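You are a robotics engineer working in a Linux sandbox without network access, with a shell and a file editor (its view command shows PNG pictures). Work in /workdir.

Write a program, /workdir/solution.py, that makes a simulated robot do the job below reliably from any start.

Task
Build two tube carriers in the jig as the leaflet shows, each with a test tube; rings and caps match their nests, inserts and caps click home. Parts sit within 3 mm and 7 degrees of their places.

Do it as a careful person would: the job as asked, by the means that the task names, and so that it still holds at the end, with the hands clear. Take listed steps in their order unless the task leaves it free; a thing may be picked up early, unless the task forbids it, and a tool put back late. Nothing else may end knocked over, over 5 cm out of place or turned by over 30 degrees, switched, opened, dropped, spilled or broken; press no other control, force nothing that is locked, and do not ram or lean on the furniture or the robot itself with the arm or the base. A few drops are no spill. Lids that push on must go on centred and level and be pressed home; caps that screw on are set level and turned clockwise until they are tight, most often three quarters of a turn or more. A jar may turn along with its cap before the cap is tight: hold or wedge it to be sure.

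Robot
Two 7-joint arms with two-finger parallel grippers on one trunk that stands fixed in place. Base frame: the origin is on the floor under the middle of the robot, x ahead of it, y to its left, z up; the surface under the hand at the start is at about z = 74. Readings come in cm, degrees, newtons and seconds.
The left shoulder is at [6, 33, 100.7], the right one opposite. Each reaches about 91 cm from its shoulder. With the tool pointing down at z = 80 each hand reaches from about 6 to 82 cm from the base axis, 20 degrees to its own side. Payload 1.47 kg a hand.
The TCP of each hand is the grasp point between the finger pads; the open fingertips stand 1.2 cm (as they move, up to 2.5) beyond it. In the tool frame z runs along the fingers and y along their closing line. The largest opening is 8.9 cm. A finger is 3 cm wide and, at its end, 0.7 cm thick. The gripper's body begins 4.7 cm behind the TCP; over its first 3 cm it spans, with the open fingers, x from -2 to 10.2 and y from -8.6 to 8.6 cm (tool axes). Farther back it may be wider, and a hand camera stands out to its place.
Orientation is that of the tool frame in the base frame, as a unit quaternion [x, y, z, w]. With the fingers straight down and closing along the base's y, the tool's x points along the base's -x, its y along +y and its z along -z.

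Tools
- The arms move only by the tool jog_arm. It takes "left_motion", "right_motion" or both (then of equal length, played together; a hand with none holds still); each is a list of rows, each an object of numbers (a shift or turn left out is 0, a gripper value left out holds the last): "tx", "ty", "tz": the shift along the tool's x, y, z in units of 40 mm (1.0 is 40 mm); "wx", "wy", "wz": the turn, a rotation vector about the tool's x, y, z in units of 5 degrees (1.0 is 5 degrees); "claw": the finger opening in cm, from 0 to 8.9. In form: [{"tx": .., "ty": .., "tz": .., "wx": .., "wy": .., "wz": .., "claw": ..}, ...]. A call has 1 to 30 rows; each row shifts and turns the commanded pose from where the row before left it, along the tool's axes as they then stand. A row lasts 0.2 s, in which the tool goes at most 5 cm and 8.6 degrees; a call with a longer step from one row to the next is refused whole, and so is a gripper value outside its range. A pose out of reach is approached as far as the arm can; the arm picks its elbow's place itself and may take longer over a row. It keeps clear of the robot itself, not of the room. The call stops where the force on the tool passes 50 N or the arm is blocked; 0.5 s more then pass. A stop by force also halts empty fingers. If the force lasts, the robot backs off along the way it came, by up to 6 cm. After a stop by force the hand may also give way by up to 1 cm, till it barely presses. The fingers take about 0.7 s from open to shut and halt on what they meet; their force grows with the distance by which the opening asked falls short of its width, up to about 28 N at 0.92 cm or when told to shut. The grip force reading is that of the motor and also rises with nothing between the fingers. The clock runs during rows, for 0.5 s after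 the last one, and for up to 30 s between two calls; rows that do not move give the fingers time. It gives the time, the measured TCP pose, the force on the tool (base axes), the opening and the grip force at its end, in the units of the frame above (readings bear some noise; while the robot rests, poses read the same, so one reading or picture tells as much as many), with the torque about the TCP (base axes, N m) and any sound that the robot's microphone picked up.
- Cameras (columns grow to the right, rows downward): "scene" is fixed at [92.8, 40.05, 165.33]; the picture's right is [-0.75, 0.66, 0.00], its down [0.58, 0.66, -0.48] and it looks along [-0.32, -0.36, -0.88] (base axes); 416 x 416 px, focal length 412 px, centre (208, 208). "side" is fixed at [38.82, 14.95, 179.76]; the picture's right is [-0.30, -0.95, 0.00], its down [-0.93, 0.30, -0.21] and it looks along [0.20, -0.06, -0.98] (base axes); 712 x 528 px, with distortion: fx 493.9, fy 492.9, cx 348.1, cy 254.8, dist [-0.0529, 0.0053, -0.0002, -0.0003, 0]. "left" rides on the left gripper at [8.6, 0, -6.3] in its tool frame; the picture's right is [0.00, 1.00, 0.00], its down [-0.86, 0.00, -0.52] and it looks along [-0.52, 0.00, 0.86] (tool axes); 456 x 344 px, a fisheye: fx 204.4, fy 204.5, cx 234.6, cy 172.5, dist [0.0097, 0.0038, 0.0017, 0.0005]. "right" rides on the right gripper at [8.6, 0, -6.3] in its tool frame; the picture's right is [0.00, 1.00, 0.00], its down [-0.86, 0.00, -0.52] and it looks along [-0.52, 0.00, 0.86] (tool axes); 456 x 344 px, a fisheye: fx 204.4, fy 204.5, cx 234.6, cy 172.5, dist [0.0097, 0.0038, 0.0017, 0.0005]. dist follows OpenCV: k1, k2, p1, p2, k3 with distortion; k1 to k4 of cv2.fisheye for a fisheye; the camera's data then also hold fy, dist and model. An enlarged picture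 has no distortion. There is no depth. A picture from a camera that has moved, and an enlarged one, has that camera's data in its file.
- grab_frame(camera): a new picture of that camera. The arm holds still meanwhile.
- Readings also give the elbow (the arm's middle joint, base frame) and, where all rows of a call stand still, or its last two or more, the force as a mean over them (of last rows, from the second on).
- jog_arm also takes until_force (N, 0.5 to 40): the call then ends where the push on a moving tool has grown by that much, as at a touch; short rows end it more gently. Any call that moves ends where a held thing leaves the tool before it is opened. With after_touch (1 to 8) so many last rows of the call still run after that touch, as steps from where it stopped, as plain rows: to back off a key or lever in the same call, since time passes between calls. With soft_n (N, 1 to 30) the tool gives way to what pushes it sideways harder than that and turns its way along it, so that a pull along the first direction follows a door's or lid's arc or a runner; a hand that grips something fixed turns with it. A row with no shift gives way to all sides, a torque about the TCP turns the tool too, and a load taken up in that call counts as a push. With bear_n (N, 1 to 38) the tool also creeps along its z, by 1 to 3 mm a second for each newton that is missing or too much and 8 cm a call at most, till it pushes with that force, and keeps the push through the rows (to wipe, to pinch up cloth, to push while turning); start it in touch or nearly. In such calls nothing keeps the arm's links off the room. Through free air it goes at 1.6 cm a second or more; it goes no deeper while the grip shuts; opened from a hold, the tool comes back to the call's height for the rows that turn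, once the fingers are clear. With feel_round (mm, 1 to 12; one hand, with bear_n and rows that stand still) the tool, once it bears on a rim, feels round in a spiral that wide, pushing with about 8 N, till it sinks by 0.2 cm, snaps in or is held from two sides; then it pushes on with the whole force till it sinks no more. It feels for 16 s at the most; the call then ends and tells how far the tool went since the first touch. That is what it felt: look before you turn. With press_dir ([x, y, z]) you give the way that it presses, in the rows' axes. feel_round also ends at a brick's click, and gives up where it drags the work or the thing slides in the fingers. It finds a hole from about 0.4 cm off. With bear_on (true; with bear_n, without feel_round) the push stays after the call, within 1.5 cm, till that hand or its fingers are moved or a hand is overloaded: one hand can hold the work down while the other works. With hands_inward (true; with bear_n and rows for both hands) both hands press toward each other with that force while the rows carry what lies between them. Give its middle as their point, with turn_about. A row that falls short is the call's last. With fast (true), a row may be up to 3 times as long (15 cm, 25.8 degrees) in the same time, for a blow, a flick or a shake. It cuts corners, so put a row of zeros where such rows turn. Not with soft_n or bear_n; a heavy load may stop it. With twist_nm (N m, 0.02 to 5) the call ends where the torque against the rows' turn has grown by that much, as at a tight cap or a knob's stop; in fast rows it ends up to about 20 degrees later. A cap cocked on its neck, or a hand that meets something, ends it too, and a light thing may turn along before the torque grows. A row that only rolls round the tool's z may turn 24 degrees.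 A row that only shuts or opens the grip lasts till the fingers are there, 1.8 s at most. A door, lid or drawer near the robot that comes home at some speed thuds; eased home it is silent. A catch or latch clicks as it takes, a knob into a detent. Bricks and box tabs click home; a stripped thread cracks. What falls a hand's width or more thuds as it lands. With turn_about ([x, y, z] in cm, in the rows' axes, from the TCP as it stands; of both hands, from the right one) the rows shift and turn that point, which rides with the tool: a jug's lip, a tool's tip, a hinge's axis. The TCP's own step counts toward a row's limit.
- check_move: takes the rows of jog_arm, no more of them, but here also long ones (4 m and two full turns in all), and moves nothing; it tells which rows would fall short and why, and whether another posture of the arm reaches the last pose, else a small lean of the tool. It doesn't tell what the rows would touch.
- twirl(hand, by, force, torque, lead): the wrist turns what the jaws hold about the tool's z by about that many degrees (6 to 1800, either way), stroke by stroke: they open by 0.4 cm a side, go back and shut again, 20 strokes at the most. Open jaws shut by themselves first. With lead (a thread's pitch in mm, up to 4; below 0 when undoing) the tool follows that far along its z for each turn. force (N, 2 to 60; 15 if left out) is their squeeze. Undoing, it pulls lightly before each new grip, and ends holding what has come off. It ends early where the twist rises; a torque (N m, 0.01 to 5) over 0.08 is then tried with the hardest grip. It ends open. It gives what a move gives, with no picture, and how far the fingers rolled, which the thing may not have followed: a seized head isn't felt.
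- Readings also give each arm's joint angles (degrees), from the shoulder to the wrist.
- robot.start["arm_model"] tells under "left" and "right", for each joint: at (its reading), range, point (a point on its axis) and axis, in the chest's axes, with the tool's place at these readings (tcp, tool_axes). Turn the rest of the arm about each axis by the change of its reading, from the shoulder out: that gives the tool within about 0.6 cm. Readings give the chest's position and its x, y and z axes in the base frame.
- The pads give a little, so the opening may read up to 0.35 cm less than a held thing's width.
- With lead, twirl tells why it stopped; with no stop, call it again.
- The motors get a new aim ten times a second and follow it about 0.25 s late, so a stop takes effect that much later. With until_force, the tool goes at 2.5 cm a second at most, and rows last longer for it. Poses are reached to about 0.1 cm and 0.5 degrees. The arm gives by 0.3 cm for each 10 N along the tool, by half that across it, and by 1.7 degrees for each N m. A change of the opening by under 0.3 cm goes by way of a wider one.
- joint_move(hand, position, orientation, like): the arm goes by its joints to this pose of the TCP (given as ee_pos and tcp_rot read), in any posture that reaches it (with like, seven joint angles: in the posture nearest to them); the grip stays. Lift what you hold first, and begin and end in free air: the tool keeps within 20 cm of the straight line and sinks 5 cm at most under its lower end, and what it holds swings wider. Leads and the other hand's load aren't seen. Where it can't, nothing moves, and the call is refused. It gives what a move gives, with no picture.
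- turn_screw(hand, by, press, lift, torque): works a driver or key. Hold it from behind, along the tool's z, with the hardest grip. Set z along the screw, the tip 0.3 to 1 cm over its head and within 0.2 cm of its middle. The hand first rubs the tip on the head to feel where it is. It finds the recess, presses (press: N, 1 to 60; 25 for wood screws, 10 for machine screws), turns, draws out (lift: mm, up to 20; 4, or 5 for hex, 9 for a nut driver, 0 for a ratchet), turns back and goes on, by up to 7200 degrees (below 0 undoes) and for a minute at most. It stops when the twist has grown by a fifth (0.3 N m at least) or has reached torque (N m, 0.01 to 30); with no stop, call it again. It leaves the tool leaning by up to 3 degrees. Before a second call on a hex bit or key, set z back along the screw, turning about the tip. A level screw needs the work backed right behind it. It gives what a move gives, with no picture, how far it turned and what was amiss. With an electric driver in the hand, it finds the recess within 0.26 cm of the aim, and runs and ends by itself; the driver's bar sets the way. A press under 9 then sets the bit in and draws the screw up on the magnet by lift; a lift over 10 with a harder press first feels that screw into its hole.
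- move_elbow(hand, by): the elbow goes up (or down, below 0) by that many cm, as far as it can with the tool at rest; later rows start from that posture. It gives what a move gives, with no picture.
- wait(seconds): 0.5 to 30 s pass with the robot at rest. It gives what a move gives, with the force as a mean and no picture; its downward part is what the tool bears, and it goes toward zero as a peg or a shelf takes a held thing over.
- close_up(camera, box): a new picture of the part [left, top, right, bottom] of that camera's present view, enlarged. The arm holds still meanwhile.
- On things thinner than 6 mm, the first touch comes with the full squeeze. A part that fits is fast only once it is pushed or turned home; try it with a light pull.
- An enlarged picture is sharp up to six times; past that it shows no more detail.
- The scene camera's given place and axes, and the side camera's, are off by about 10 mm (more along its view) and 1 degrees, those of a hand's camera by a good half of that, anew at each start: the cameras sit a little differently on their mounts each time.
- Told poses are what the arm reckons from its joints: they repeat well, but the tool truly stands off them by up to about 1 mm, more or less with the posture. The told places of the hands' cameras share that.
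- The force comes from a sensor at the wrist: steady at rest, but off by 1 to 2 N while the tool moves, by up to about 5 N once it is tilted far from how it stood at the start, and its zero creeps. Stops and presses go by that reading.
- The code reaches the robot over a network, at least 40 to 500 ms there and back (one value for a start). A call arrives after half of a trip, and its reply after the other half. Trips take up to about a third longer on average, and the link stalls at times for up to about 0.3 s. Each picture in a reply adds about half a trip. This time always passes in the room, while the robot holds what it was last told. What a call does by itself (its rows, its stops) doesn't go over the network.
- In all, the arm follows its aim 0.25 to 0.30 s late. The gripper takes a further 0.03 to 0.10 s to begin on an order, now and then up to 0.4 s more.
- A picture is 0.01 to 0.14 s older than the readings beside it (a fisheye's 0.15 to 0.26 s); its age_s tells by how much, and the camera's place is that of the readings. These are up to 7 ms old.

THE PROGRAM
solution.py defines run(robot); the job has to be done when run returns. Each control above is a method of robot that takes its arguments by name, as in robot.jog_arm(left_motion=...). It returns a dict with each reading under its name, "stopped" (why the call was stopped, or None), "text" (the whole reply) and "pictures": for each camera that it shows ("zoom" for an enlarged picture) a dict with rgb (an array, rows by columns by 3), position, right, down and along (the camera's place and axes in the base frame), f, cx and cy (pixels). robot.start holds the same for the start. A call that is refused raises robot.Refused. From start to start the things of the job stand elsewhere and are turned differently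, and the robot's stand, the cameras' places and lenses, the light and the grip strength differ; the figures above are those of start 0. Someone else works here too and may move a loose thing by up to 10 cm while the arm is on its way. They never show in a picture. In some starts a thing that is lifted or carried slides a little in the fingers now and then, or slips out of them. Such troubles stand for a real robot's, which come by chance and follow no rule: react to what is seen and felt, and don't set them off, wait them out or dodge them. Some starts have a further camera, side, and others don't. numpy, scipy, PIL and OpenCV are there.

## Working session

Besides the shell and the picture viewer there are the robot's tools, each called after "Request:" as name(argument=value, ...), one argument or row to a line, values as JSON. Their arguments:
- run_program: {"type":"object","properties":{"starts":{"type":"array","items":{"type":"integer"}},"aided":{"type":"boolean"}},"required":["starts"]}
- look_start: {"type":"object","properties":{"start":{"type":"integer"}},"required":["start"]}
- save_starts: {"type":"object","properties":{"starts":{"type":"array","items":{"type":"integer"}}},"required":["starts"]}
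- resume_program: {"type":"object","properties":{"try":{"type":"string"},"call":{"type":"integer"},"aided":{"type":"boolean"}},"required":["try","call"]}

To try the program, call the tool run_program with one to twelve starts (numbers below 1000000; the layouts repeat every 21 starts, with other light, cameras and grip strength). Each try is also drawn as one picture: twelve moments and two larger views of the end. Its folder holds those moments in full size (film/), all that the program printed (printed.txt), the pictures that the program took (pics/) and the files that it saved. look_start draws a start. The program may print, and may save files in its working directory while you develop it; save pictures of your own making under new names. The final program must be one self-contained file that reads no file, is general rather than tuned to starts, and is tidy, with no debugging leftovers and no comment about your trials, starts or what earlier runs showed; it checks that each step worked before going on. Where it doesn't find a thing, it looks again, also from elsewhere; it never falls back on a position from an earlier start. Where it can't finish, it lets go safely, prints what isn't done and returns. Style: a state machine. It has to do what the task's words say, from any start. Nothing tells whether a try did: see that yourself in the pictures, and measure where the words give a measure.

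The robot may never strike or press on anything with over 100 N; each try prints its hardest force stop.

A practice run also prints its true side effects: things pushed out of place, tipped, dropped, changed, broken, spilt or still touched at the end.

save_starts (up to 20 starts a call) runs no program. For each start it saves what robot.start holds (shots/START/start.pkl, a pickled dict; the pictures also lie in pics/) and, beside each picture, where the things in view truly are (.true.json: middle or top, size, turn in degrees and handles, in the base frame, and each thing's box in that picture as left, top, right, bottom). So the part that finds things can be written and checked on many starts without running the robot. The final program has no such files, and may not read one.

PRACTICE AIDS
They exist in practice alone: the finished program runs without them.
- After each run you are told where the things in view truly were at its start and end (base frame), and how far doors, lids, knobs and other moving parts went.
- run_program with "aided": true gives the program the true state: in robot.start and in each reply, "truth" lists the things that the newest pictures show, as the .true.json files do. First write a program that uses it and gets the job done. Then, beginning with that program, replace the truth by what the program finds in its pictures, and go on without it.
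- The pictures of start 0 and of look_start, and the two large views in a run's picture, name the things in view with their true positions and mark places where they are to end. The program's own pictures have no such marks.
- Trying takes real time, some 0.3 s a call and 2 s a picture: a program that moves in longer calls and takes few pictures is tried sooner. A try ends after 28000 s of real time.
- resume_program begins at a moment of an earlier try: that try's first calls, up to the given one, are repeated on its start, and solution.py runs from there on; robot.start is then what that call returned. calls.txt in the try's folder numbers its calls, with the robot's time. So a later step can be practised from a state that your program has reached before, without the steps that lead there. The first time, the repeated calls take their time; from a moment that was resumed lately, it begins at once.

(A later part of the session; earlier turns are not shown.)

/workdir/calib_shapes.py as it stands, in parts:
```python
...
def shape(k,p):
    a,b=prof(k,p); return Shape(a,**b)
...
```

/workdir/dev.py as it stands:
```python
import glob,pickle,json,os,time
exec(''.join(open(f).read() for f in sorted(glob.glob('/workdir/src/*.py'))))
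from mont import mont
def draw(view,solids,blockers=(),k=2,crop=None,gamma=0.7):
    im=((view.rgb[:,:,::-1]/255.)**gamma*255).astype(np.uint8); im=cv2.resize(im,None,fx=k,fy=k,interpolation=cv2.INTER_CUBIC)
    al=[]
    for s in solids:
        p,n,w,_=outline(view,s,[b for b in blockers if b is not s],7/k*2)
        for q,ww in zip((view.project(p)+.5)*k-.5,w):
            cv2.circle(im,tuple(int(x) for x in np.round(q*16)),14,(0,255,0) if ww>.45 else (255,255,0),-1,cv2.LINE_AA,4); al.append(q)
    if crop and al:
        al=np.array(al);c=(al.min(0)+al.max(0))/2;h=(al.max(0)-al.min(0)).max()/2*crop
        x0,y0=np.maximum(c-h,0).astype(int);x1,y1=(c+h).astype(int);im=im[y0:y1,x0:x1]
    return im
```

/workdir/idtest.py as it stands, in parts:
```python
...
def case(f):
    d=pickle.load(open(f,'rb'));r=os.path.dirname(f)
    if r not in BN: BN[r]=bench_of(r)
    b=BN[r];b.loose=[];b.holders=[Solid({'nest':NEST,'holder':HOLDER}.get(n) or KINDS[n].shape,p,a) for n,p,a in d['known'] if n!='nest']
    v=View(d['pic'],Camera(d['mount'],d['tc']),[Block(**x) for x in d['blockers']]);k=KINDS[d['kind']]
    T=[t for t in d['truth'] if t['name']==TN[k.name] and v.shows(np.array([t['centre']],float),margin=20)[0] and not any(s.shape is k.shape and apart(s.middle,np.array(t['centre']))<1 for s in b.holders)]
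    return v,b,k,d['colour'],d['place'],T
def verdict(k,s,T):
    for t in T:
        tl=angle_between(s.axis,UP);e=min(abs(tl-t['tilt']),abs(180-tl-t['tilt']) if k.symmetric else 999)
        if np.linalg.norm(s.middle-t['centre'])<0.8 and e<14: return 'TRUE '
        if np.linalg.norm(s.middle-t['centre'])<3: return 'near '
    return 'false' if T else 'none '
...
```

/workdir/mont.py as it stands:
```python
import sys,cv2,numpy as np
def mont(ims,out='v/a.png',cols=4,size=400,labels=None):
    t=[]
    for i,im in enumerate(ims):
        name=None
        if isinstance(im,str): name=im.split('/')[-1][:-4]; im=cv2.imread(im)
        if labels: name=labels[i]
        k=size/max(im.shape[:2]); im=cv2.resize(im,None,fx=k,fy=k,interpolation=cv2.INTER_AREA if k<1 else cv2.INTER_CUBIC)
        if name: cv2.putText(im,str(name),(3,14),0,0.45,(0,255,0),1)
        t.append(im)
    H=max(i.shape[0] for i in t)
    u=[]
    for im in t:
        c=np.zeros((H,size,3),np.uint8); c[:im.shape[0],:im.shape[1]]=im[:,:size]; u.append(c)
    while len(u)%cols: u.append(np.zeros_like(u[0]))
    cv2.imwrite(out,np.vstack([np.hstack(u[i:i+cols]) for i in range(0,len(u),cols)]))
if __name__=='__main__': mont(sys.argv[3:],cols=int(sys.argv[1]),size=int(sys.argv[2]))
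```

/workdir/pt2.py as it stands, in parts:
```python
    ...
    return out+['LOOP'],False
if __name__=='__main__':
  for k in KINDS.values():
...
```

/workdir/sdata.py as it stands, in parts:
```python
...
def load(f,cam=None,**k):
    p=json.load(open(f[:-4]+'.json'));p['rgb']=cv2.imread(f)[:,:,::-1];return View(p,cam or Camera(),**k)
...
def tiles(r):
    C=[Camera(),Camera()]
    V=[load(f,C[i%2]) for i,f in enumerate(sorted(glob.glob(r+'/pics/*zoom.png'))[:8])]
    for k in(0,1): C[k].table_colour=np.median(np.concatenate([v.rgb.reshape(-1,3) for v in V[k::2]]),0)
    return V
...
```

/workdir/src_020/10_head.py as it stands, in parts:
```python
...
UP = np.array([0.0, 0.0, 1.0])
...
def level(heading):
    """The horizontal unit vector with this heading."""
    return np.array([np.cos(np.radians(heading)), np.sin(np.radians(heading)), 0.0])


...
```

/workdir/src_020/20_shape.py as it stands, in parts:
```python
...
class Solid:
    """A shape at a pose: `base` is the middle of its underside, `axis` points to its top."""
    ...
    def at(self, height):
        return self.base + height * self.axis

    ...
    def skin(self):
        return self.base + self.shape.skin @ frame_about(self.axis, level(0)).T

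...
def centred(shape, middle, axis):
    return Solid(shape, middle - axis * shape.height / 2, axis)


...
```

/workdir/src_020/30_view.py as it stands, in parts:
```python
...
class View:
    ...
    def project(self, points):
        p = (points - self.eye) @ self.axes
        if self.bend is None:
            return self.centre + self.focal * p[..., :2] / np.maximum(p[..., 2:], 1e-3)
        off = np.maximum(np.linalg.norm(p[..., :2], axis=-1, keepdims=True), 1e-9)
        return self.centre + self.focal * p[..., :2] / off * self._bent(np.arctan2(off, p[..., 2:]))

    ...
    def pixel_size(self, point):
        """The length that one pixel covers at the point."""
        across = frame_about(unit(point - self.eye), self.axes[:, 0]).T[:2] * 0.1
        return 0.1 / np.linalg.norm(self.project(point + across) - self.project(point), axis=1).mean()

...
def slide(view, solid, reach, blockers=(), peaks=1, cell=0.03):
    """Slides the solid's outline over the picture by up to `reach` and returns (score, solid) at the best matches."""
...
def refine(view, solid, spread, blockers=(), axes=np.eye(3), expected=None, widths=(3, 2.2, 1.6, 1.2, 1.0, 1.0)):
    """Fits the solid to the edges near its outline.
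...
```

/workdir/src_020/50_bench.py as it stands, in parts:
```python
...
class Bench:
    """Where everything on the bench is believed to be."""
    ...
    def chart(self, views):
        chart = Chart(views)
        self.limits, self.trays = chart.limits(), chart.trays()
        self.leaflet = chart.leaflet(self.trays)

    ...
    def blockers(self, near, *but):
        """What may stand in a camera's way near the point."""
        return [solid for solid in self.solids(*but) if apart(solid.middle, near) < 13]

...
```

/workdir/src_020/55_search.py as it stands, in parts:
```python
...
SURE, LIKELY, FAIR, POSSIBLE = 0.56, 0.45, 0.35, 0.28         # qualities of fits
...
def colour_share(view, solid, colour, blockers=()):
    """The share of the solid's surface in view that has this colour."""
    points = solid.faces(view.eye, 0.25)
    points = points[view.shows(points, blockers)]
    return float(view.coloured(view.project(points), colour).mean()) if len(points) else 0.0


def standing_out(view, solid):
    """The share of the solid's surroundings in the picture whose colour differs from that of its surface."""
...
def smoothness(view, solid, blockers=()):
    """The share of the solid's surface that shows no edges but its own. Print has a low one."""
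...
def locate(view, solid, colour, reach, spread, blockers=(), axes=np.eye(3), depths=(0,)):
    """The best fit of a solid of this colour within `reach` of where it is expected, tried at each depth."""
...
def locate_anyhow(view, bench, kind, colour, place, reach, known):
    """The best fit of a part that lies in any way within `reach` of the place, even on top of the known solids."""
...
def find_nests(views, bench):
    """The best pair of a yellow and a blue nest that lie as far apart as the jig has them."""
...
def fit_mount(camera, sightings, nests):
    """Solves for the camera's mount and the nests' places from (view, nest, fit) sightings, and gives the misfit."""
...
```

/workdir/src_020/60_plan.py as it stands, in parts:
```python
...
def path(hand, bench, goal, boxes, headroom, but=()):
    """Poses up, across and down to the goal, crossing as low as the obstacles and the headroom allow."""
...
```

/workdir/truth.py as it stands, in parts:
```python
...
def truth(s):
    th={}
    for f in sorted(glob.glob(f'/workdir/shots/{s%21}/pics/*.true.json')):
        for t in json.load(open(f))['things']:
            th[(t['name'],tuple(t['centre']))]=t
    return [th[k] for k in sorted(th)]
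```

```bash
cd /workdir && cat truth.py; python3 - <<'E'
from truth import truth
for t in truth(18):
    if 'tray' in t['name']: print(t)
E
grep -n "CHOOSE>INSPECT\|until_force': 6" runs/020_start39/log.txt | cut -c1-170; ls runs/020_start39 runs/020_start39/film | tr '\n' ' ' | cut -c1-1500
```

```text
import json,glob,pickle,numpy as np
def truth(s):
    th={}
    for f in sorted(glob.glob(f'/workdir/shots/{s%21}/pics/*.true.json')):
        for t in json.load(open(f))['things']:
            th[(t['name'],tuple(t['centre']))]=t
    return [th[k] for k in sorted(th)]
{'name': 'carrier parts tray', 'centre': [62.5, 19.5, 74.5], 'size': [21.0, 19.0, 1.0], 'yaw': -90.0, 'tilt': 0, 'foot_top_z': [74.0, 75.0], 'box': [255, 249, 330, 353]}
5:CHOOSE>INSPECT t121 cpu5 j3 31 white foot blue left w1.2 cost 0.9 at [64.8,44.7,74.0] ax [-0.0,-0.0,1.0] tw -0 tilt 0 op 1.5 put tw 0 tilt 0 nest True 
8:     {'until_force': 6} err [0.03,-0.05,-0.03] F [-0.1,0.3,-0.1] w 2.68  
18:CHOOSE>INSPECT t155 cpu2 j3 14 white foot yellow left w1.2 cost 1.7 at [71.5,3.5,74.0] ax [0.0,0.0,1.0] tw 20 tilt 0 op 1.5 put tw -0 tilt -0 nest True 
21:     {'until_force': 6} err [0.0,-0.0,-0.0] F [-0.0,0.4,-0.1] w 2.68  
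31:CHOOSE>INSPECT t178 cpu7 j3 13 steel ballast ring blue left w2.5 cost 0.9 at [60.3,22.3,74.4] ax [0.0,-0.0,1.0] tw 0 tilt 0 op 1.5 put tw -0 tilt -0 nest True 
33:     {'until_force': 6} err [0.02,0.0,-0.09] F [-0.1,-0.1,-0.3] w 3.95  
43:CHOOSE>INSPECT t207 cpu2 j3 13 steel ballast ring yellow left w2.5 cost 0.9 at [63.6,38.0,74.0] ax [-0.0,0.0,1.0] tw 0 tilt 0 op 1.5 put tw -0 tilt 0 nest True 
45:     {'until_force': 6} err [-0.06,-0.0,0.01] F [-0.0,-0.1,0.2] w 3.95  
55:CHOOSE>INSPECT t232 cpu6 j3 11 white body yellow left w3.2 cost 0.0 at [54.3,1.7,74.0] ax [0.0,0.0,1.0] tw 20 tilt 0 op 1.5 put tw -0 tilt -0 nest True 
58:     {'until_force': 6} err [0.04,0.0,0.05] F [-0.2,0.2,0.1] w 4.63  
68:CHOOSE>INSPECT t262 cpu1 j3 11 white body blue left w3.2 cost 0.2 at [70.0,12.8,74.4] ax [-0.0,0.0,1.0] tw 0 tilt 0 op 1.5 put tw -0 tilt 0 nest True 
72:CHOOSE>INSPECT t266 cpu1 j3 7 white body blue left w3.2 cost 0.8 at [69.6,14.9,74.6] ax [0.0,-0.1,1.0] tw -60 tilt 8 op 1.5 put tw 0 tilt 2 nest True 
78:CHOOSE>INSPECT t299 cpu1 j3 -15 white body blue left w3.2 cost 0.0 at [68.5,22.4,74.4] ax [-0.0,0.0,1.0] tw 10 tilt 0 op 1.5 put tw -0 tilt 0 nest True 
81:     {'until_force': 6} err [0.0,-0.04,-0.04] F [-0.1,0.3,0.5] w 4.73  
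91:CHOOSE>INSPECT t328 cpu2 j3 12 blue marker ring blue right w3.8 cost 0.7 at [72.1,-42.1,74.0] ax [-0.0,-0.0,1.0] tw -0 tilt 0 op 1.5 put tw 0 tilt -0 nest True 
93:     {'until_force': 6} err [0.05,-0.06,-0.02] F [0.1,0.1,0.1] w 5.28  
103:CHOOSE>INSPECT t360 cpu1 j3 25 yellow marker ring yellow right w3.8 cost 1.5 at [73.6,-8.1,74.0] ax [0.0,0.0,1.0] tw 30 tilt 0 op 1.5 put tw -0 tilt -0 nest True 
105:     {'until_force': 6} err [0.02,-0.07,0.01] F [0.1,-0.1,0.0] w 5.28  
115:CHOOSE>INSPECT t386 cpu2 j3 25 red insert yellow left w2.6 cost 0.0 at [41.0,-24.0,74.0] ax [0.0,-0.0,1.0] tw -0 tilt 0 op 1.5 put tw 0 tilt -0 nest True 
118:     {'until_force': 6} err [-0.08,0.0,-0.08] F [-0.4,0.3,0.1] w 4.21  
128:CHOOSE>INSPECT t419 cpu1 j3 14 red insert blue right w2.6 cost 0.5 at [63.8,-31.0,74.4] ax [0.0,0.0,1.0] tw 20 tilt 0 op 1.5 put tw -0 tilt -0 nest True 
131:     {'until_force': 6} err [0.04,-0.1,-0.05] F [0.1,0.1,0.1] w 4.21  
141:CHOOSE>INSPECT t447 cpu5 j3 16 white tube yellow right w1.3 cost 0.0 at [52.4,-25.1,74.0] ax [0.0,-0.0,1.0] tw -0 tilt 0 op 1.5 put tw 0 tilt -0 nest True 
144:     {'until_force': 6} err [0.07,-0.04,-0.01] F [-0.1,0.2,0.2] w 2.81  
154:CHOOSE>INSPECT t474 cpu1 j3 18 white tube blue right w1.3 cost 0.0 at [38.1,-20.0,74.0] ax [0.0,-0.0,1.0] tw -0 tilt 0 op 1.5 put tw 0 tilt -0 nest True 
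157:     {'until_force': 6} err [-0.01,-0.01,-0.02] F [0.0,-0.2,0.1] w 2.81  
167:CHOOSE>INSPECT t498 cpu2 j3 16 yellow cap yellow right w1.7 cost 0.8 at [72.9,-2.9,74.0] ax [-0.0,0.0,1.0] tw 0 tilt -8 op 1.5 put tw -0 tilt -8 nest True 
170:     {'until_force': 6} err [0.03,0.07,0.06] F [-0.2,0.2,0.2] w 3.2  
180:CHOOSE>INSPECT t520 cpu3 j3 16 blue cap blue right w1.7 cost 5.2 at [72.2,-28.0,74.4] ax [-0.0,0.0,1.0] tw 0 tilt -24 op 1.5 put tw -0 tilt -24 nest True 
183:     {'until_force': 6} err [0.1,-0.06,0.02] F [0.1,-0.3,0.4] w 3.17  
runs/020_start39: calls.txt film film.png log.txt o001.pkl o001_ident_tube.jpg o002_inspect_foot.jpg o003_align_foot.jpg o004_check_foot.jpg o005_inspect_foot.jpg o006_align_foot.jpg o007_check_foot.jpg o008_inspect_ball.jpg o009_align_ball.jpg o010_check_ball.jpg o011_inspect_ball.jpg o012_align_ball.jpg o013_check_ball.jpg o014_inspect_body.jpg o015_align_body.jpg o016_check_body.jpg o017.pkl o017_ident_body.jpg o018_inspect_body.jpg o019.pkl o019_ident_body.jpg o020_inspect_body.jpg o021_inspect_body.jpg o022_align_body.jpg o023_check_body.jpg o024_inspect_mark.jpg o025_align_mark.jpg o026_check_mark.jpg o027_inspect_mark.jpg o028_align_mark.jpg o029_check_mark.jpg o030_inspect_inse.jpg o031_align_inse.jpg o032_check_inse.jpg o033_inspect_inse.jpg o034_align_inse.jpg o035_check_inse.jpg o036_inspect_tube.jpg o037_align_tube.jpg o038_check_tube.jpg o039_inspect_tube.jpg o040_align_tube.jpg o041_check_tube.jpg o042_inspect_cap.jpg o043_align_cap.jpg o044_check_cap.jpg o045_inspect_cap.jpg o046_align_cap.jpg o047_check_cap.jpg o048_review_cap.jpg pics printed.txt solution.py  runs/020_start39/film: 00_0s.png 01_32s.png 02_56s.png 03_87s.png 04_136s.png 05_173s.png 06_214s.png 07_257s.png 08_326s.png 09_409s.png 10_480s.png 11_556s.png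 
```

```bash
cd /workdir && python3 mont.py 4 400 $(ls runs/020_start34/pics/*zoom.png | sed -n 9,16p)
```

```text
(no output)
```

View /workdir/v/a.png

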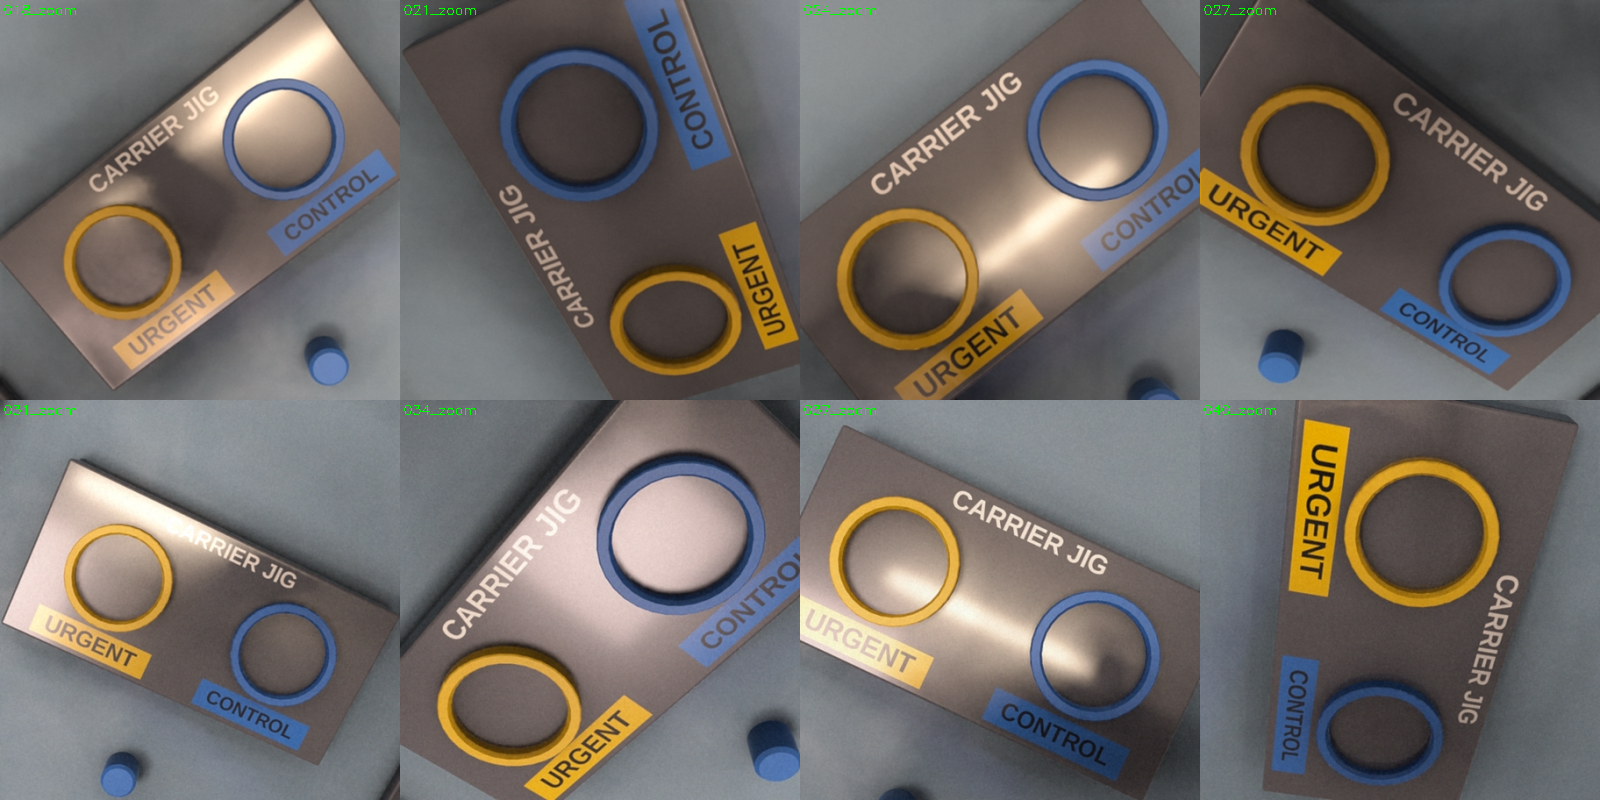

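```bash
cd /workdir && cat > cal.py <<'E'
from sdata import *
import sys
def replay(r,verbose=True):
    V=tiles(r);C=[V[0].camera,V[1].camera];b=Bench();b.chart(V);b.nests=nests=find_nests(V,b)
    F=sorted(glob.glob(r+'/pics/*zoom.png'))[8:16];out=[]
    for k in(0,1):
        S=[];mis=None
        for f in F[4*k:4*k+4]:
            v=load(f,C[k]);reach,depths=(1.2,(-.4,0,.4)) if S else (3.,np.arange(-2.4,2.5,.6))
            fits=[locate(v,n.solid,n.colour,reach,[.5,.5,.8,1,1,0],depths=depths) for n in nests]
            S+=[(v,n,x) for n,x in zip(nests,fits) if x.quality>SURE];mis=fit_mount(C[k],S,nests)
            out.append(' '.join(f'{x.quality:.2f}' for x in fits)+f' m{mis:.1f}')
            if verbose: print(f[-12:],out[-1],[np.round(x.solid.base,2) for x in fits],[round(colour_share(v,x.solid,n.colour),2) for n,x in zip(nests,fits)])
    return out
if __name__=='__main__':
    for r in sys.argv[1:]: print(r[5:],' | '.join(replay(r,len(sys.argv)==2)))
E
python3 cal.py runs/020_start34; python3 cal.py runs/020_start2[0135] runs/020_start3[0589]
```

```text
018_zoom.png 0.75 0.89 m0.0 [array([57.94, -4.44, 76.09]), array([ 57.91, -12.45,  76.1 ])] [1.0, 1.0]
021_zoom.png 0.86 0.68 m0.2 [array([57.36, -4.24, 75.68]), array([ 57.34, -12.22,  75.6 ])] [1.0, 1.0]
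024_zoom.png 0.84 0.89 m0.3 [array([57.7 , -4.  , 75.69]), array([ 57.65, -11.99,  75.61])] [1.0, 1.0]
027_zoom.png 0.82 0.72 m0.5 [array([57.64, -3.99, 75.69]), array([ 57.63, -12.  ,  75.72])] [1.0, 1.0]
031_zoom.png 0.86 0.77 m0.1 [array([57.52, -3.93, 75.93]), array([ 57.54, -11.96,  75.85])] [1.0, 1.0]
034_zoom.png 0.76 0.71 m0.2 [array([57.63, -4.01, 75.69]), array([ 57.71, -12.03,  75.82])] [1.0, 1.0]
037_zoom.png 0.82 0.86 m0.7 [array([57.39, -3.91, 75.65]), array([ 57.48, -11.91,  75.64])] [1.0, 1.0]
040_zoom.png 0.73 0.73 m2.7 [array([57.83, -4.1 , 75.83]), array([ 57.75, -12.07,  75.93])] [1.0, 1.0]
020_start34 0.75 0.89 m0.0 | 0.86 0.68 m0.2 | 0.84 0.89 m0.3 | 0.82 0.72 m0.5 | 0.86 0.77 m0.1 | 0.76 0.71 m0.2 | 0.82 0.86 m0.7 | 0.73 0.73 m2.7
020_start20 0.66 0.85 m0.1 | 0.74 0.70 m0.2 | 0.82 0.80 m0.1 | 0.81 0.77 m0.5 | 0.70 0.92 m0.1 | 0.69 0.69 m0.2 | 0.84 0.74 m0.2 | 0.72 0.70 m0.5
020_start21 0.71 0.87 m0.1 | 0.82 0.67 m0.2 | 0.81 0.89 m0.3 | 0.82 0.68 m0.3 | 0.88 0.82 m0.2 | 0.73 0.76 m0.2 | 0.82 0.85 m0.2 | 0.83 0.81 m0.4
020_start23 0.94 0.79 m0.1 | 0.83 0.77 m0.2 | 0.81 0.86 m0.2 | 0.84 0.78 m0.8 | 0.77 0.72 m0.0 | 0.74 0.61 m0.1 | 0.78 0.83 m0.3 | 0.82 0.67 m0.3
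020_start25 0.79 0.89 m0.1 | 0.86 0.74 m0.1 | 0.82 0.87 m0.2 | 0.83 0.75 m0.4 | 0.86 0.70 m0.2 | 0.69 0.69 m0.1 | 0.81 0.83 m0.2 | 0.68 0.71 m0.6
020_start30 0.72 0.89 m0.0 | 0.86 0.70 m0.1 | 0.82 0.88 m0.4 | 0.82 0.71 m0.5 | 0.89 0.74 m0.1 | 0.75 0.75 m0.3 | 0.83 0.88 m0.2 | 0.71 0.78 m0.6
020_start35 0.92 0.83 m0.2 | 0.91 0.72 m0.2 | 0.81 0.79 m0.2 | 0.77 0.82 m0.6 | 0.71 0.84 m0.1 | 0.77 0.62 m0.2 | 0.84 0.85 m0.2 | 0.83 0.69 m0.4
020_start38 0.79 0.90 m0.1 | 0.85 0.70 m0.1 | 0.86 0.87 m0.2 | 0.84 0.74 m0.3 | 0.89 0.82 m0.3 | 0.80 0.73 m0.3 | 0.82 0.84 m0.4 | 0.81 0.80 m1.2
020_start39 0.82 0.89 m0.1 | 0.86 0.71 m0.2 | 0.83 0.88 m0.2 | 0.85 0.71 m1.0 | 0.91 0.88 m0.2 | 0.77 0.73 m0.2 | 0.85 0.87 m0.4 | 0.75 0.83 m1.3
```

```bash
cd /workdir && grep -n "ring and tube tray" -r runs/016_start18/*.txt | head -3 | cut -c1-200; python3 mont.py 3 520 $(ls runs/020_start39/pics/*zoom.png | sed -n '2p;6p;8p') runs/020_start39/film/00_0s.png runs/020_start39/film/07_257s.png runs/020_start39/film/11_556s.png
```

```text
(no output)
```

View /workdir/v/a.png

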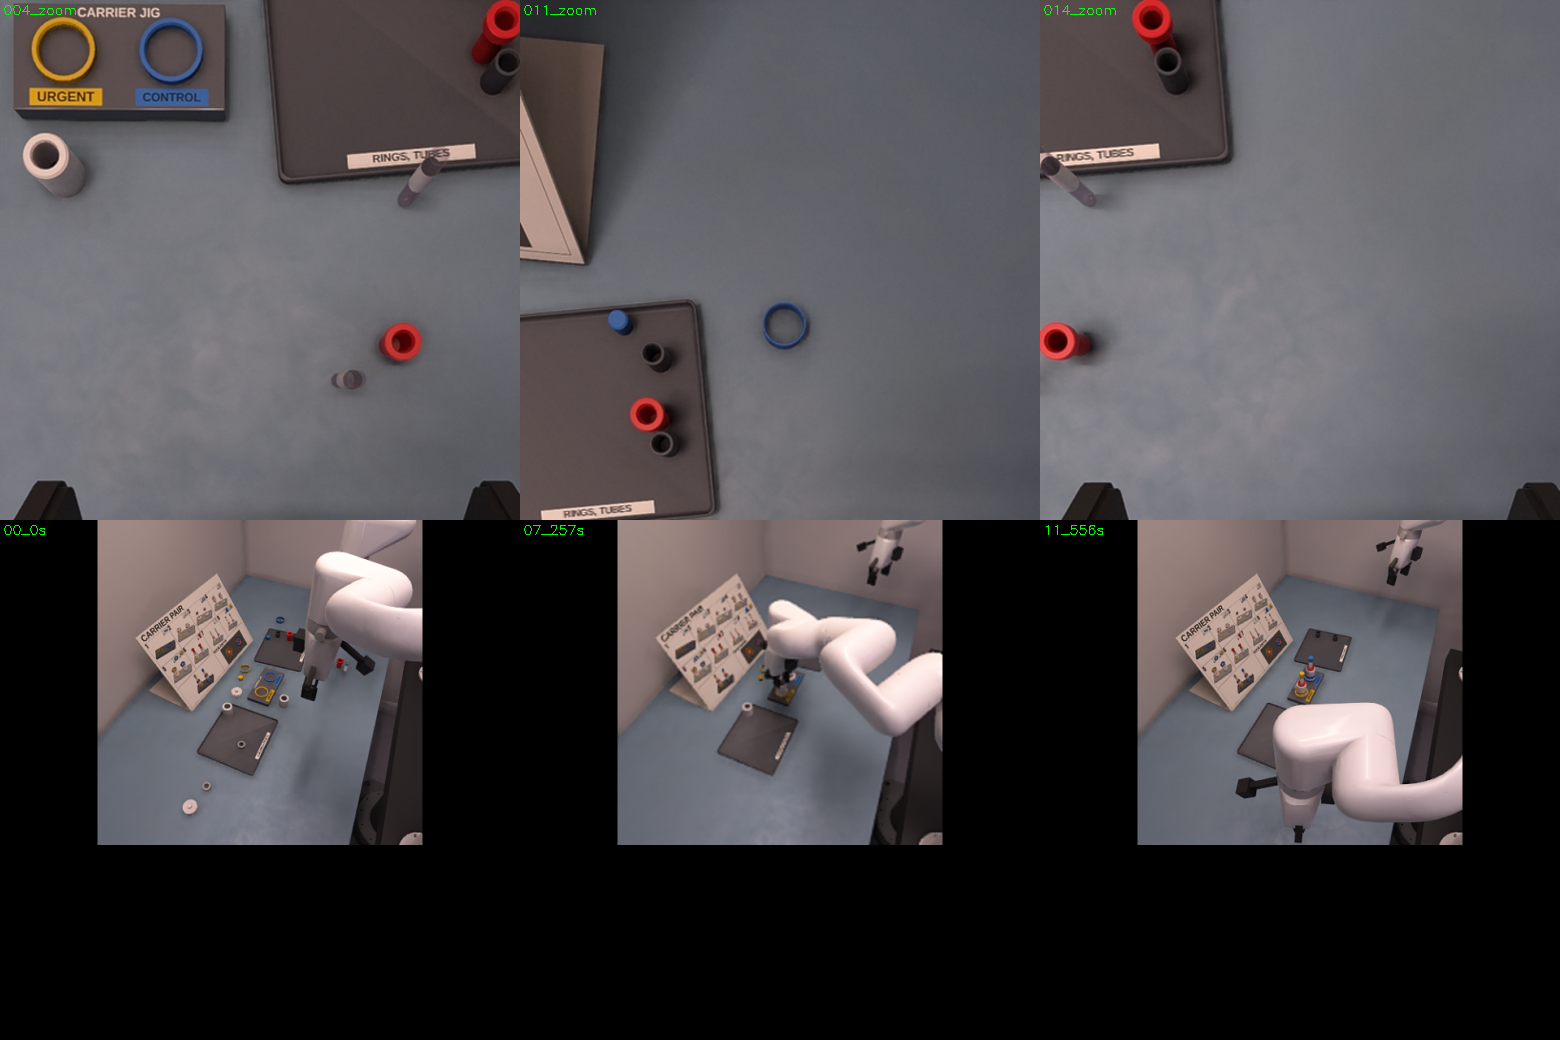

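```bash
cd /workdir; cat > idlist.py <<'E'
from idtest import *
from collections import Counter
F=sorted(glob.glob('runs/01[89]_*/o*.pkl'));C=Counter();L=[]
for f in F:
    d=pickle.load(open(f,'rb'))
    if not d['truth']: continue
    v,b,k,c,p,T=case(f)
    T=[t for t in T if np.linalg.norm(v.project(np.array(t['centre'],float))-v.project(p))*v.pixel_size(p)<4.5]
    key=(k.name,os.path.dirname(f)[5:],tuple(np.round(T[0]['centre'])) if T else None,T[0]['tilt'] if T else None)
    C[key]+=1;L.append((f,key))
pickle.dump(L,open('idlist.pkl','wb'))
for k in sorted(C,key=str): print(k[0],k[1],k[2] and [int(x) for x in k[2]],k[3],C[k])
E
python3 idlist.py | awk '{printf "%s; ", $0} END {print ""}'
```

```text
ballast ring 018_start10 [62, -4, 78] 27 1; ballast ring 018_start16 None None 18; ballast ring 018_start57 None None 18; ballast ring 019_start10 [60, -2, 76] 13 1; ballast ring 019_start10 [61, -3, 77] 36 1; ballast ring 019_start10 None None 36; ballast ring 019_start16 [66, -3, 75] 90 3; ballast ring 019_start16 None None 35; body 018_start10 [84, 21, 76] 0 1; body 018_start10 None None 1; body 018_start14 [41, -13, 76] 180 1; body 018_start14 [75, 3, 76] 180 1; body 018_start48 [45, 49, 76] 0 1; body 019_start14 [54, 2, 76] 90 1; body 019_start14 [80, 36, 76] 0 1; body 019_start3 [47, 8, 76] 90 1; body 019_start57 [36, -6, 76] 90 2; body 019_start57 [38, 16, 76] 0 1; body 019_start57 [42, -20, 76] 90 2; body 019_start57 [51, 1, 76] 90 2; body 019_start57 None None 6; cap 018_start15 [37, 5, 75] 0 5; cap 018_start15 [39, 4, 75] 90 1; cap 018_start15 [45, -3, 76] 90 2; cap 018_start15 [49, -13, 75] 90 1; cap 018_start15 [63, -12, 75] 90 1; cap 018_start57 [63, -12, 75] 90 1; cap 019_start14 [68, -17, 76] 180 1; cap 019_start2 [44, -34, 75] 0 1; cap 019_start3 [59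, -2, 85] 45 2; cap 019_start3 None None 8; cap 019_start4 [67, -6, 75] 90 1; cap 019_start57 [63, -12, 75] 90 1; foot 018_start10 [62, -11, 77] 17 1; foot 018_start10 [64, 34, 75] 0 1; foot 018_start15 [55, 34, 75] 0 1; foot 018_start48 [52, 34, 75] 0 1; foot 018_start57 [59, 26, 75] 0 1; foot 019_start10 [62, -11, 77] 11 1; foot 019_start57 [34, -12, 75] 0 1; foot 019_start57 [55, 34, 75] 0 1; foot 019_start57 [59, 26, 75] 0 1; insert 018_start10 [44, -11, 75] 82 1; insert 018_start10 [76, -25, 75] 82 1; insert 018_start15 [51, 0, 75] 82 1; insert 018_start48 [46, -2, 75] 82 1; insert 018_start48 [58, -14, 76] 101 1; insert 019_start0 [78, 7, 75] 82 1; insert 019_start1 [81, -23, 76] 0 1; insert 019_start14 [75, -39, 75] 82 1; insert 019_start2 [37, -16, 75] 82 1; insert 019_start2 [51, -19, 76] 82 1; insert 019_start2 [65, -29, 76] 0 1; insert 019_start3 [65, -21, 76] 180 1; marker ring 018_start16 [48, -40, 74] 0 1; marker ring 018_start48 [47, -18, 75] 161 2; marker ring 018_start48 [53, -9, 75] 28 1; marker ring 018_start57 [57, -39, 74] 0 1; marker ring 019_start16 [48, -40, 74] 0 1; marker ring 019_start3 [38, 12, 74] 0 1; marker ring 019_start3 [47, -7, 74] 0 1; marker ring 019_start3 [53, 2, 76] 143 3; marker ring 019_start3 None None 1; marker ring 019_start57 [57, -39, 74] 0 1; tube 018_start10 [41, -24, 78] 0 1; tube 018_start10 [65, -15, 76] 89 7; tube 018_start10 None None 101; tube 018_start14 [63, -34, 78] 0 1; tube 018_start48 [38, -22, 75] 90 1; tube 018_start48 [59, -6, 82] 0 2; tube 018_start48 [62, -38, 75] 79 2; tube 018_start48 None None 2; tube 018_start57 [49, -18, 78] 0 1; tube 019_start0 [67, -15, 78] 0 1; tube 019_start1 [72, 1, 78] 0 1; tube 019_start14 [59, -9, 75] 90 2; tube 019_start16 [44, -32, 78] 0 1; tube 019_start2 [47, -5, 75] 90 1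; tube 019_start2 [58, -1, 79] 18 2; tube 019_start2 [68, -26, 75] 76 2; tube 019_start2 [68, 7, 75] 90 2; tube 019_start2 None None 13; tube 019_start4 [45, -3, 75] 90 1; tube 019_start4 [58, -7, 82] 180 6; tube 019_start4 [61, -3, 76] 89 2; tube 019_start4 None None 8; tube 019_start5 [64, -8, 75] 90 2; tube 019_start5 [68, -18, 78] 0 1; tube 019_start57 [49, -18, 78] 0 1; 
```

```bash
cd /workdir && cat > bt.py <<'E'
from idtest import *
L=pickle.load(open('idlist.pkl','rb'));ims=[];lab=[]
for f,key in L:
    if key[0]!='ballast ring' or key[2] is None: continue
    v,b,k,c,p,T=case(f);t=T[0];cen=np.array(t['centre'],float);bl=b.blockers(p);best=None
    for h in range(0,360,10):
        ax=np.cos(np.radians(t['tilt']))*UP+np.sin(np.radians(t['tilt']))*level(h)
        for _,g in slide(v,centred(k.shape,cen,ax),.4):
            x=refine(v,g,[.2,.2,.2,4,4,4],bl)
            if not best or x.quality>best.quality: best=x
    s=best.solid;g=locate_anyhow(v,b,k,c,p,4.0,bl)
    print(f[5:],f'q{best.quality:.2f} out{standing_out(v,s):.2f} sm{smoothness(v,s,bl):.2f} col{colour_share(v,s,c,bl):.2f} slide{slide(v,s,.2,cell=.08)[0][0]:.2f}',np.round(s.middle-cen,2),np.round(s.axis,2),t['yaw'],'| found',verdict(k,g.solid,T),round(g.quality,2))
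    ims.append(draw(v,[s],bl,2,2.0));lab.append(f[9:])
mont(ims,cols=3,size=380,labels=lab)
E
python3 bt.py
```

```text
018_start10/o017.pkl q0.70 out0.95 sm1.00 col1.00 slide0.44 [-0.06 -0.12  0.  ] [-0.36  0.26  0.9 ] -11.0 | found TRUE  0.68
019_start10/o017.pkl q0.70 out0.99 sm0.96 col0.95 slide0.39 [ 0.04 -0.14  0.06] [-0.52  0.28  0.8 ] -11.0 | found false 0.4
019_start10/o068.pkl q0.67 out0.99 sm1.00 col0.70 slide0.58 [ 0.12 -0.01  0.02] [-0.19  0.09  0.98] -13.0 | found TRUE  0.68
019_start16/o010.pkl q0.71 out0.00 sm0.78 col0.49 slide0.37 [0.13 0.02 0.02] [ 0.94  0.34 -0.01] 110.0 | found near  0.33
019_start16/o031.pkl q0.72 out0.13 sm0.75 col0.64 slide0.48 [-0.04  0.01  0.02] [0.94 0.34 0.  ] 110.0 | found TRUE  0.4
019_start16/o051.pkl q0.70 out0.00 sm0.82 col0.51 slide0.48 [-0.05 -0.06 -0.01] [0.94 0.34 0.01] 110.0 | found near  0.25
```

View /workdir/v/a.png

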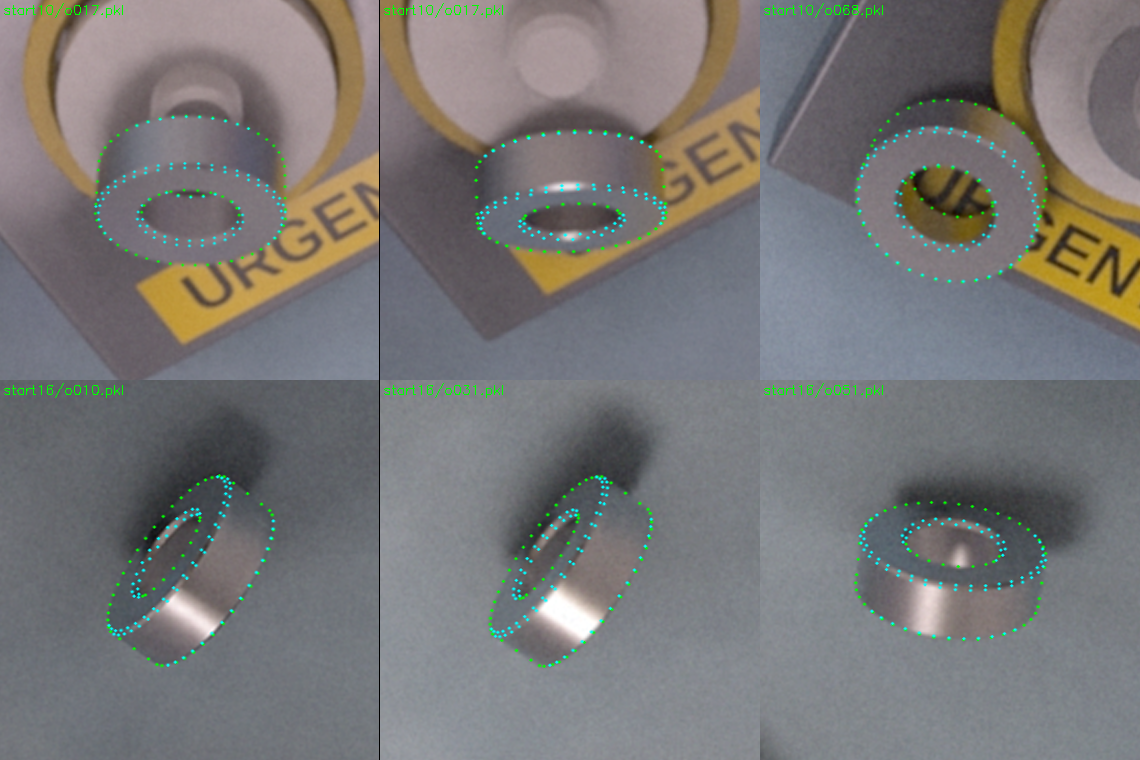

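```bash
cd /workdir && cat > tt.py <<'E'
from idtest import *
L=pickle.load(open('idlist.pkl','rb'));ims=[];lab=[];G={}
for f,key in L:
    if key[0]!='tube' or key[2] is None or key[3] in(0,180): continue
    v,b,k,c,p,T=case(f);t=[t for t in T if t['tilt']==key[3]][0];cen=np.array(t['centre'],float);bl=b.blockers(p);best=None
    for h in range(0,360,6):
        ax=np.cos(np.radians(t['tilt']))*UP+np.sin(np.radians(t['tilt']))*level(h)
        for _,g in slide(v,centred(k.shape,cen,ax),.3):
            x=refine(v,g,[.15,.15,.1,2,2,4],bl)
            if not best or x.quality>best.quality: best=x
    s=best.solid;G[f]=(s.base,s.axis);core=s.at(k.shape.core);fl=refine(v,Solid(k.shape,core+k.shape.core*s.axis,-s.axis),[.15,.15,.1,2,2,4],bl)
    print(f[5:],f'q{best.quality:.2f} flip{fl.quality:.2f} out{standing_out(v,s):.2f} sm{smoothness(v,s,bl):.2f} col{colour_share(v,s,c,bl):.2f}',np.round(s.middle-cen,1),np.round(s.axis,2),t['yaw'])
    im=draw(v,[s],bl,2,1.5);px=v.project(s.skin())*2;cc=(px.min(0)+px.max(0))/2;h=(px.max(0)-px.min(0)).max()/2*1.4;x0,y0=np.maximum(cc-h,0).astype(int);x1,y1=(cc+h).astype(int)
    ims.append(draw(v,[],bl,2)[y0:y1,x0:x1]);lab.append(f[7:])
pickle.dump(G,open('tubetrue.pkl','wb'))
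mont(ims,cols=6,size=290,labels=lab)
E
python3 tt.py
```

```text
018_start10/o059.pkl q0.51 flip0.50 out1.00 sm0.95 col1.00 [-0.  -0.1 -0. ] [0.18 0.98 0.02] 170.0
018_start10/o061.pkl q0.49 flip0.47 out1.00 sm0.95 col1.00 [ 0. -0. -0.] [0.18 0.98 0.04] 170.0
018_start10/o064.pkl q0.58 flip0.49 out0.91 sm0.96 col0.93 [0.1 0.  0. ] [0.17 0.98 0.04] 170.0
018_start10/o095.pkl q0.49 flip0.47 out1.00 sm0.96 col1.00 [ 0. -0. -0.] [0.18 0.98 0.03] 170.0
018_start10/o153.pkl q0.50 flip0.46 out1.00 sm0.94 col1.00 [ 0.  -0.1 -0.1] [0.18 0.98 0.03] 170.0
018_start10/o162.pkl q0.50 flip0.48 out1.00 sm0.94 col1.00 [-0.  -0.1 -0. ] [0.17 0.99 0.02] 170.0
018_start10/o163.pkl q0.58 flip0.48 out0.88 sm0.96 col0.92 [ 0. -0. -0.] [0.18 0.98 0.03] 170.0
018_start48/o048.pkl q0.75 flip0.70 out1.00 sm0.89 col1.00 [ 0.  0. -0.] [0.39 0.9  0.2 ] 8.0
018_start48/o051.pkl q0.72 flip0.67 out1.00 sm0.91 col1.00 [ 0.   0.  -0.1] [0.38 0.9  0.2 ] 8.0
018_start48/o056.pkl q0.78 flip0.75 out0.96 sm1.00 col1.00 [ 0.1  0.  -0. ] [-0.33  0.94  0.01] 20.0
019_start14/o050.pkl q0.56 flip0.57 out1.00 sm0.78 col0.81 [-0.1 -0.1 -0.1] [ 0.39 -0.92 -0.01] -158.0
019_start14/o051.pkl q0.60 flip0.66 out0.86 sm0.87 col0.66 [ 0.  -0.1 -0.1] [ 0.39 -0.92  0.  ] -158.0
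019_start2/o044.pkl q0.50 flip0.63 out1.00 sm0.99 col1.00 [-0.1 -0.  -0.1] [-0.97  0.07  0.24] -61.0
019_start2/o048.pkl q0.65 flip0.56 out0.99 sm1.00 col1.00 [-0.  0.  0.] [-0.97  0.05  0.24] -61.0
019_start2/o050.pkl q0.62 flip0.57 out0.99 sm1.00 col1.00 [ 0. -0.  0.] [-0.73 -0.69  0.  ] -46.0
019_start2/o055.pkl q0.57 flip0.51 out0.91 sm1.00 col1.00 [ 0.1  0.  -0. ] [0.84 0.54 0.02] 123.0
019_start2/o060.pkl q0.57 flip0.53 out0.80 sm1.00 col1.00 [ 0.1 -0.  -0. ] [0.84 0.54 0.01] 123.0
019_start2/o066.pkl q0.78 flip0.82 out1.00 sm0.87 col0.29 [ 0.  -0.   0.1] [0.22 0.22 0.95] 142.0
019_start2/o077.pkl q0.74 flip0.74 out1.00 sm0.91 col0.49 [-0.  -0.   0.1] [0.22 0.2  0.95] 142.0
019_start4/o032.pkl q0.69 flip0.73 out0.91 sm0.99 col1.00 [ 0.  -0.1 -0. ] [-0.93 -0.38  0.  ] -69.0
019_start4/o033.pkl q0.71 flip0.62 out0.96 sm1.00 col1.00 [-0. -0.  0.] [-0.93 -0.37  0.  ] -69.0
019_start4/o038.pkl q0.73 flip0.62 out0.99 sm1.00 col1.00 [-0.1 -0.   0.1] [-0.66 -0.75 -0.  ] -42.0
019_start5/o041.pkl q0.61 flip0.48 out0.97 sm0.83 col0.88 [-0.  -0.  -0.1] [-0.86  0.51 -0.01] -121.0
019_start5/o042.pkl q0.61 flip0.58 out1.00 sm0.95 col1.00 [-0.1 -0.3 -0. ] [-0.86  0.51  0.01] -121.0
```

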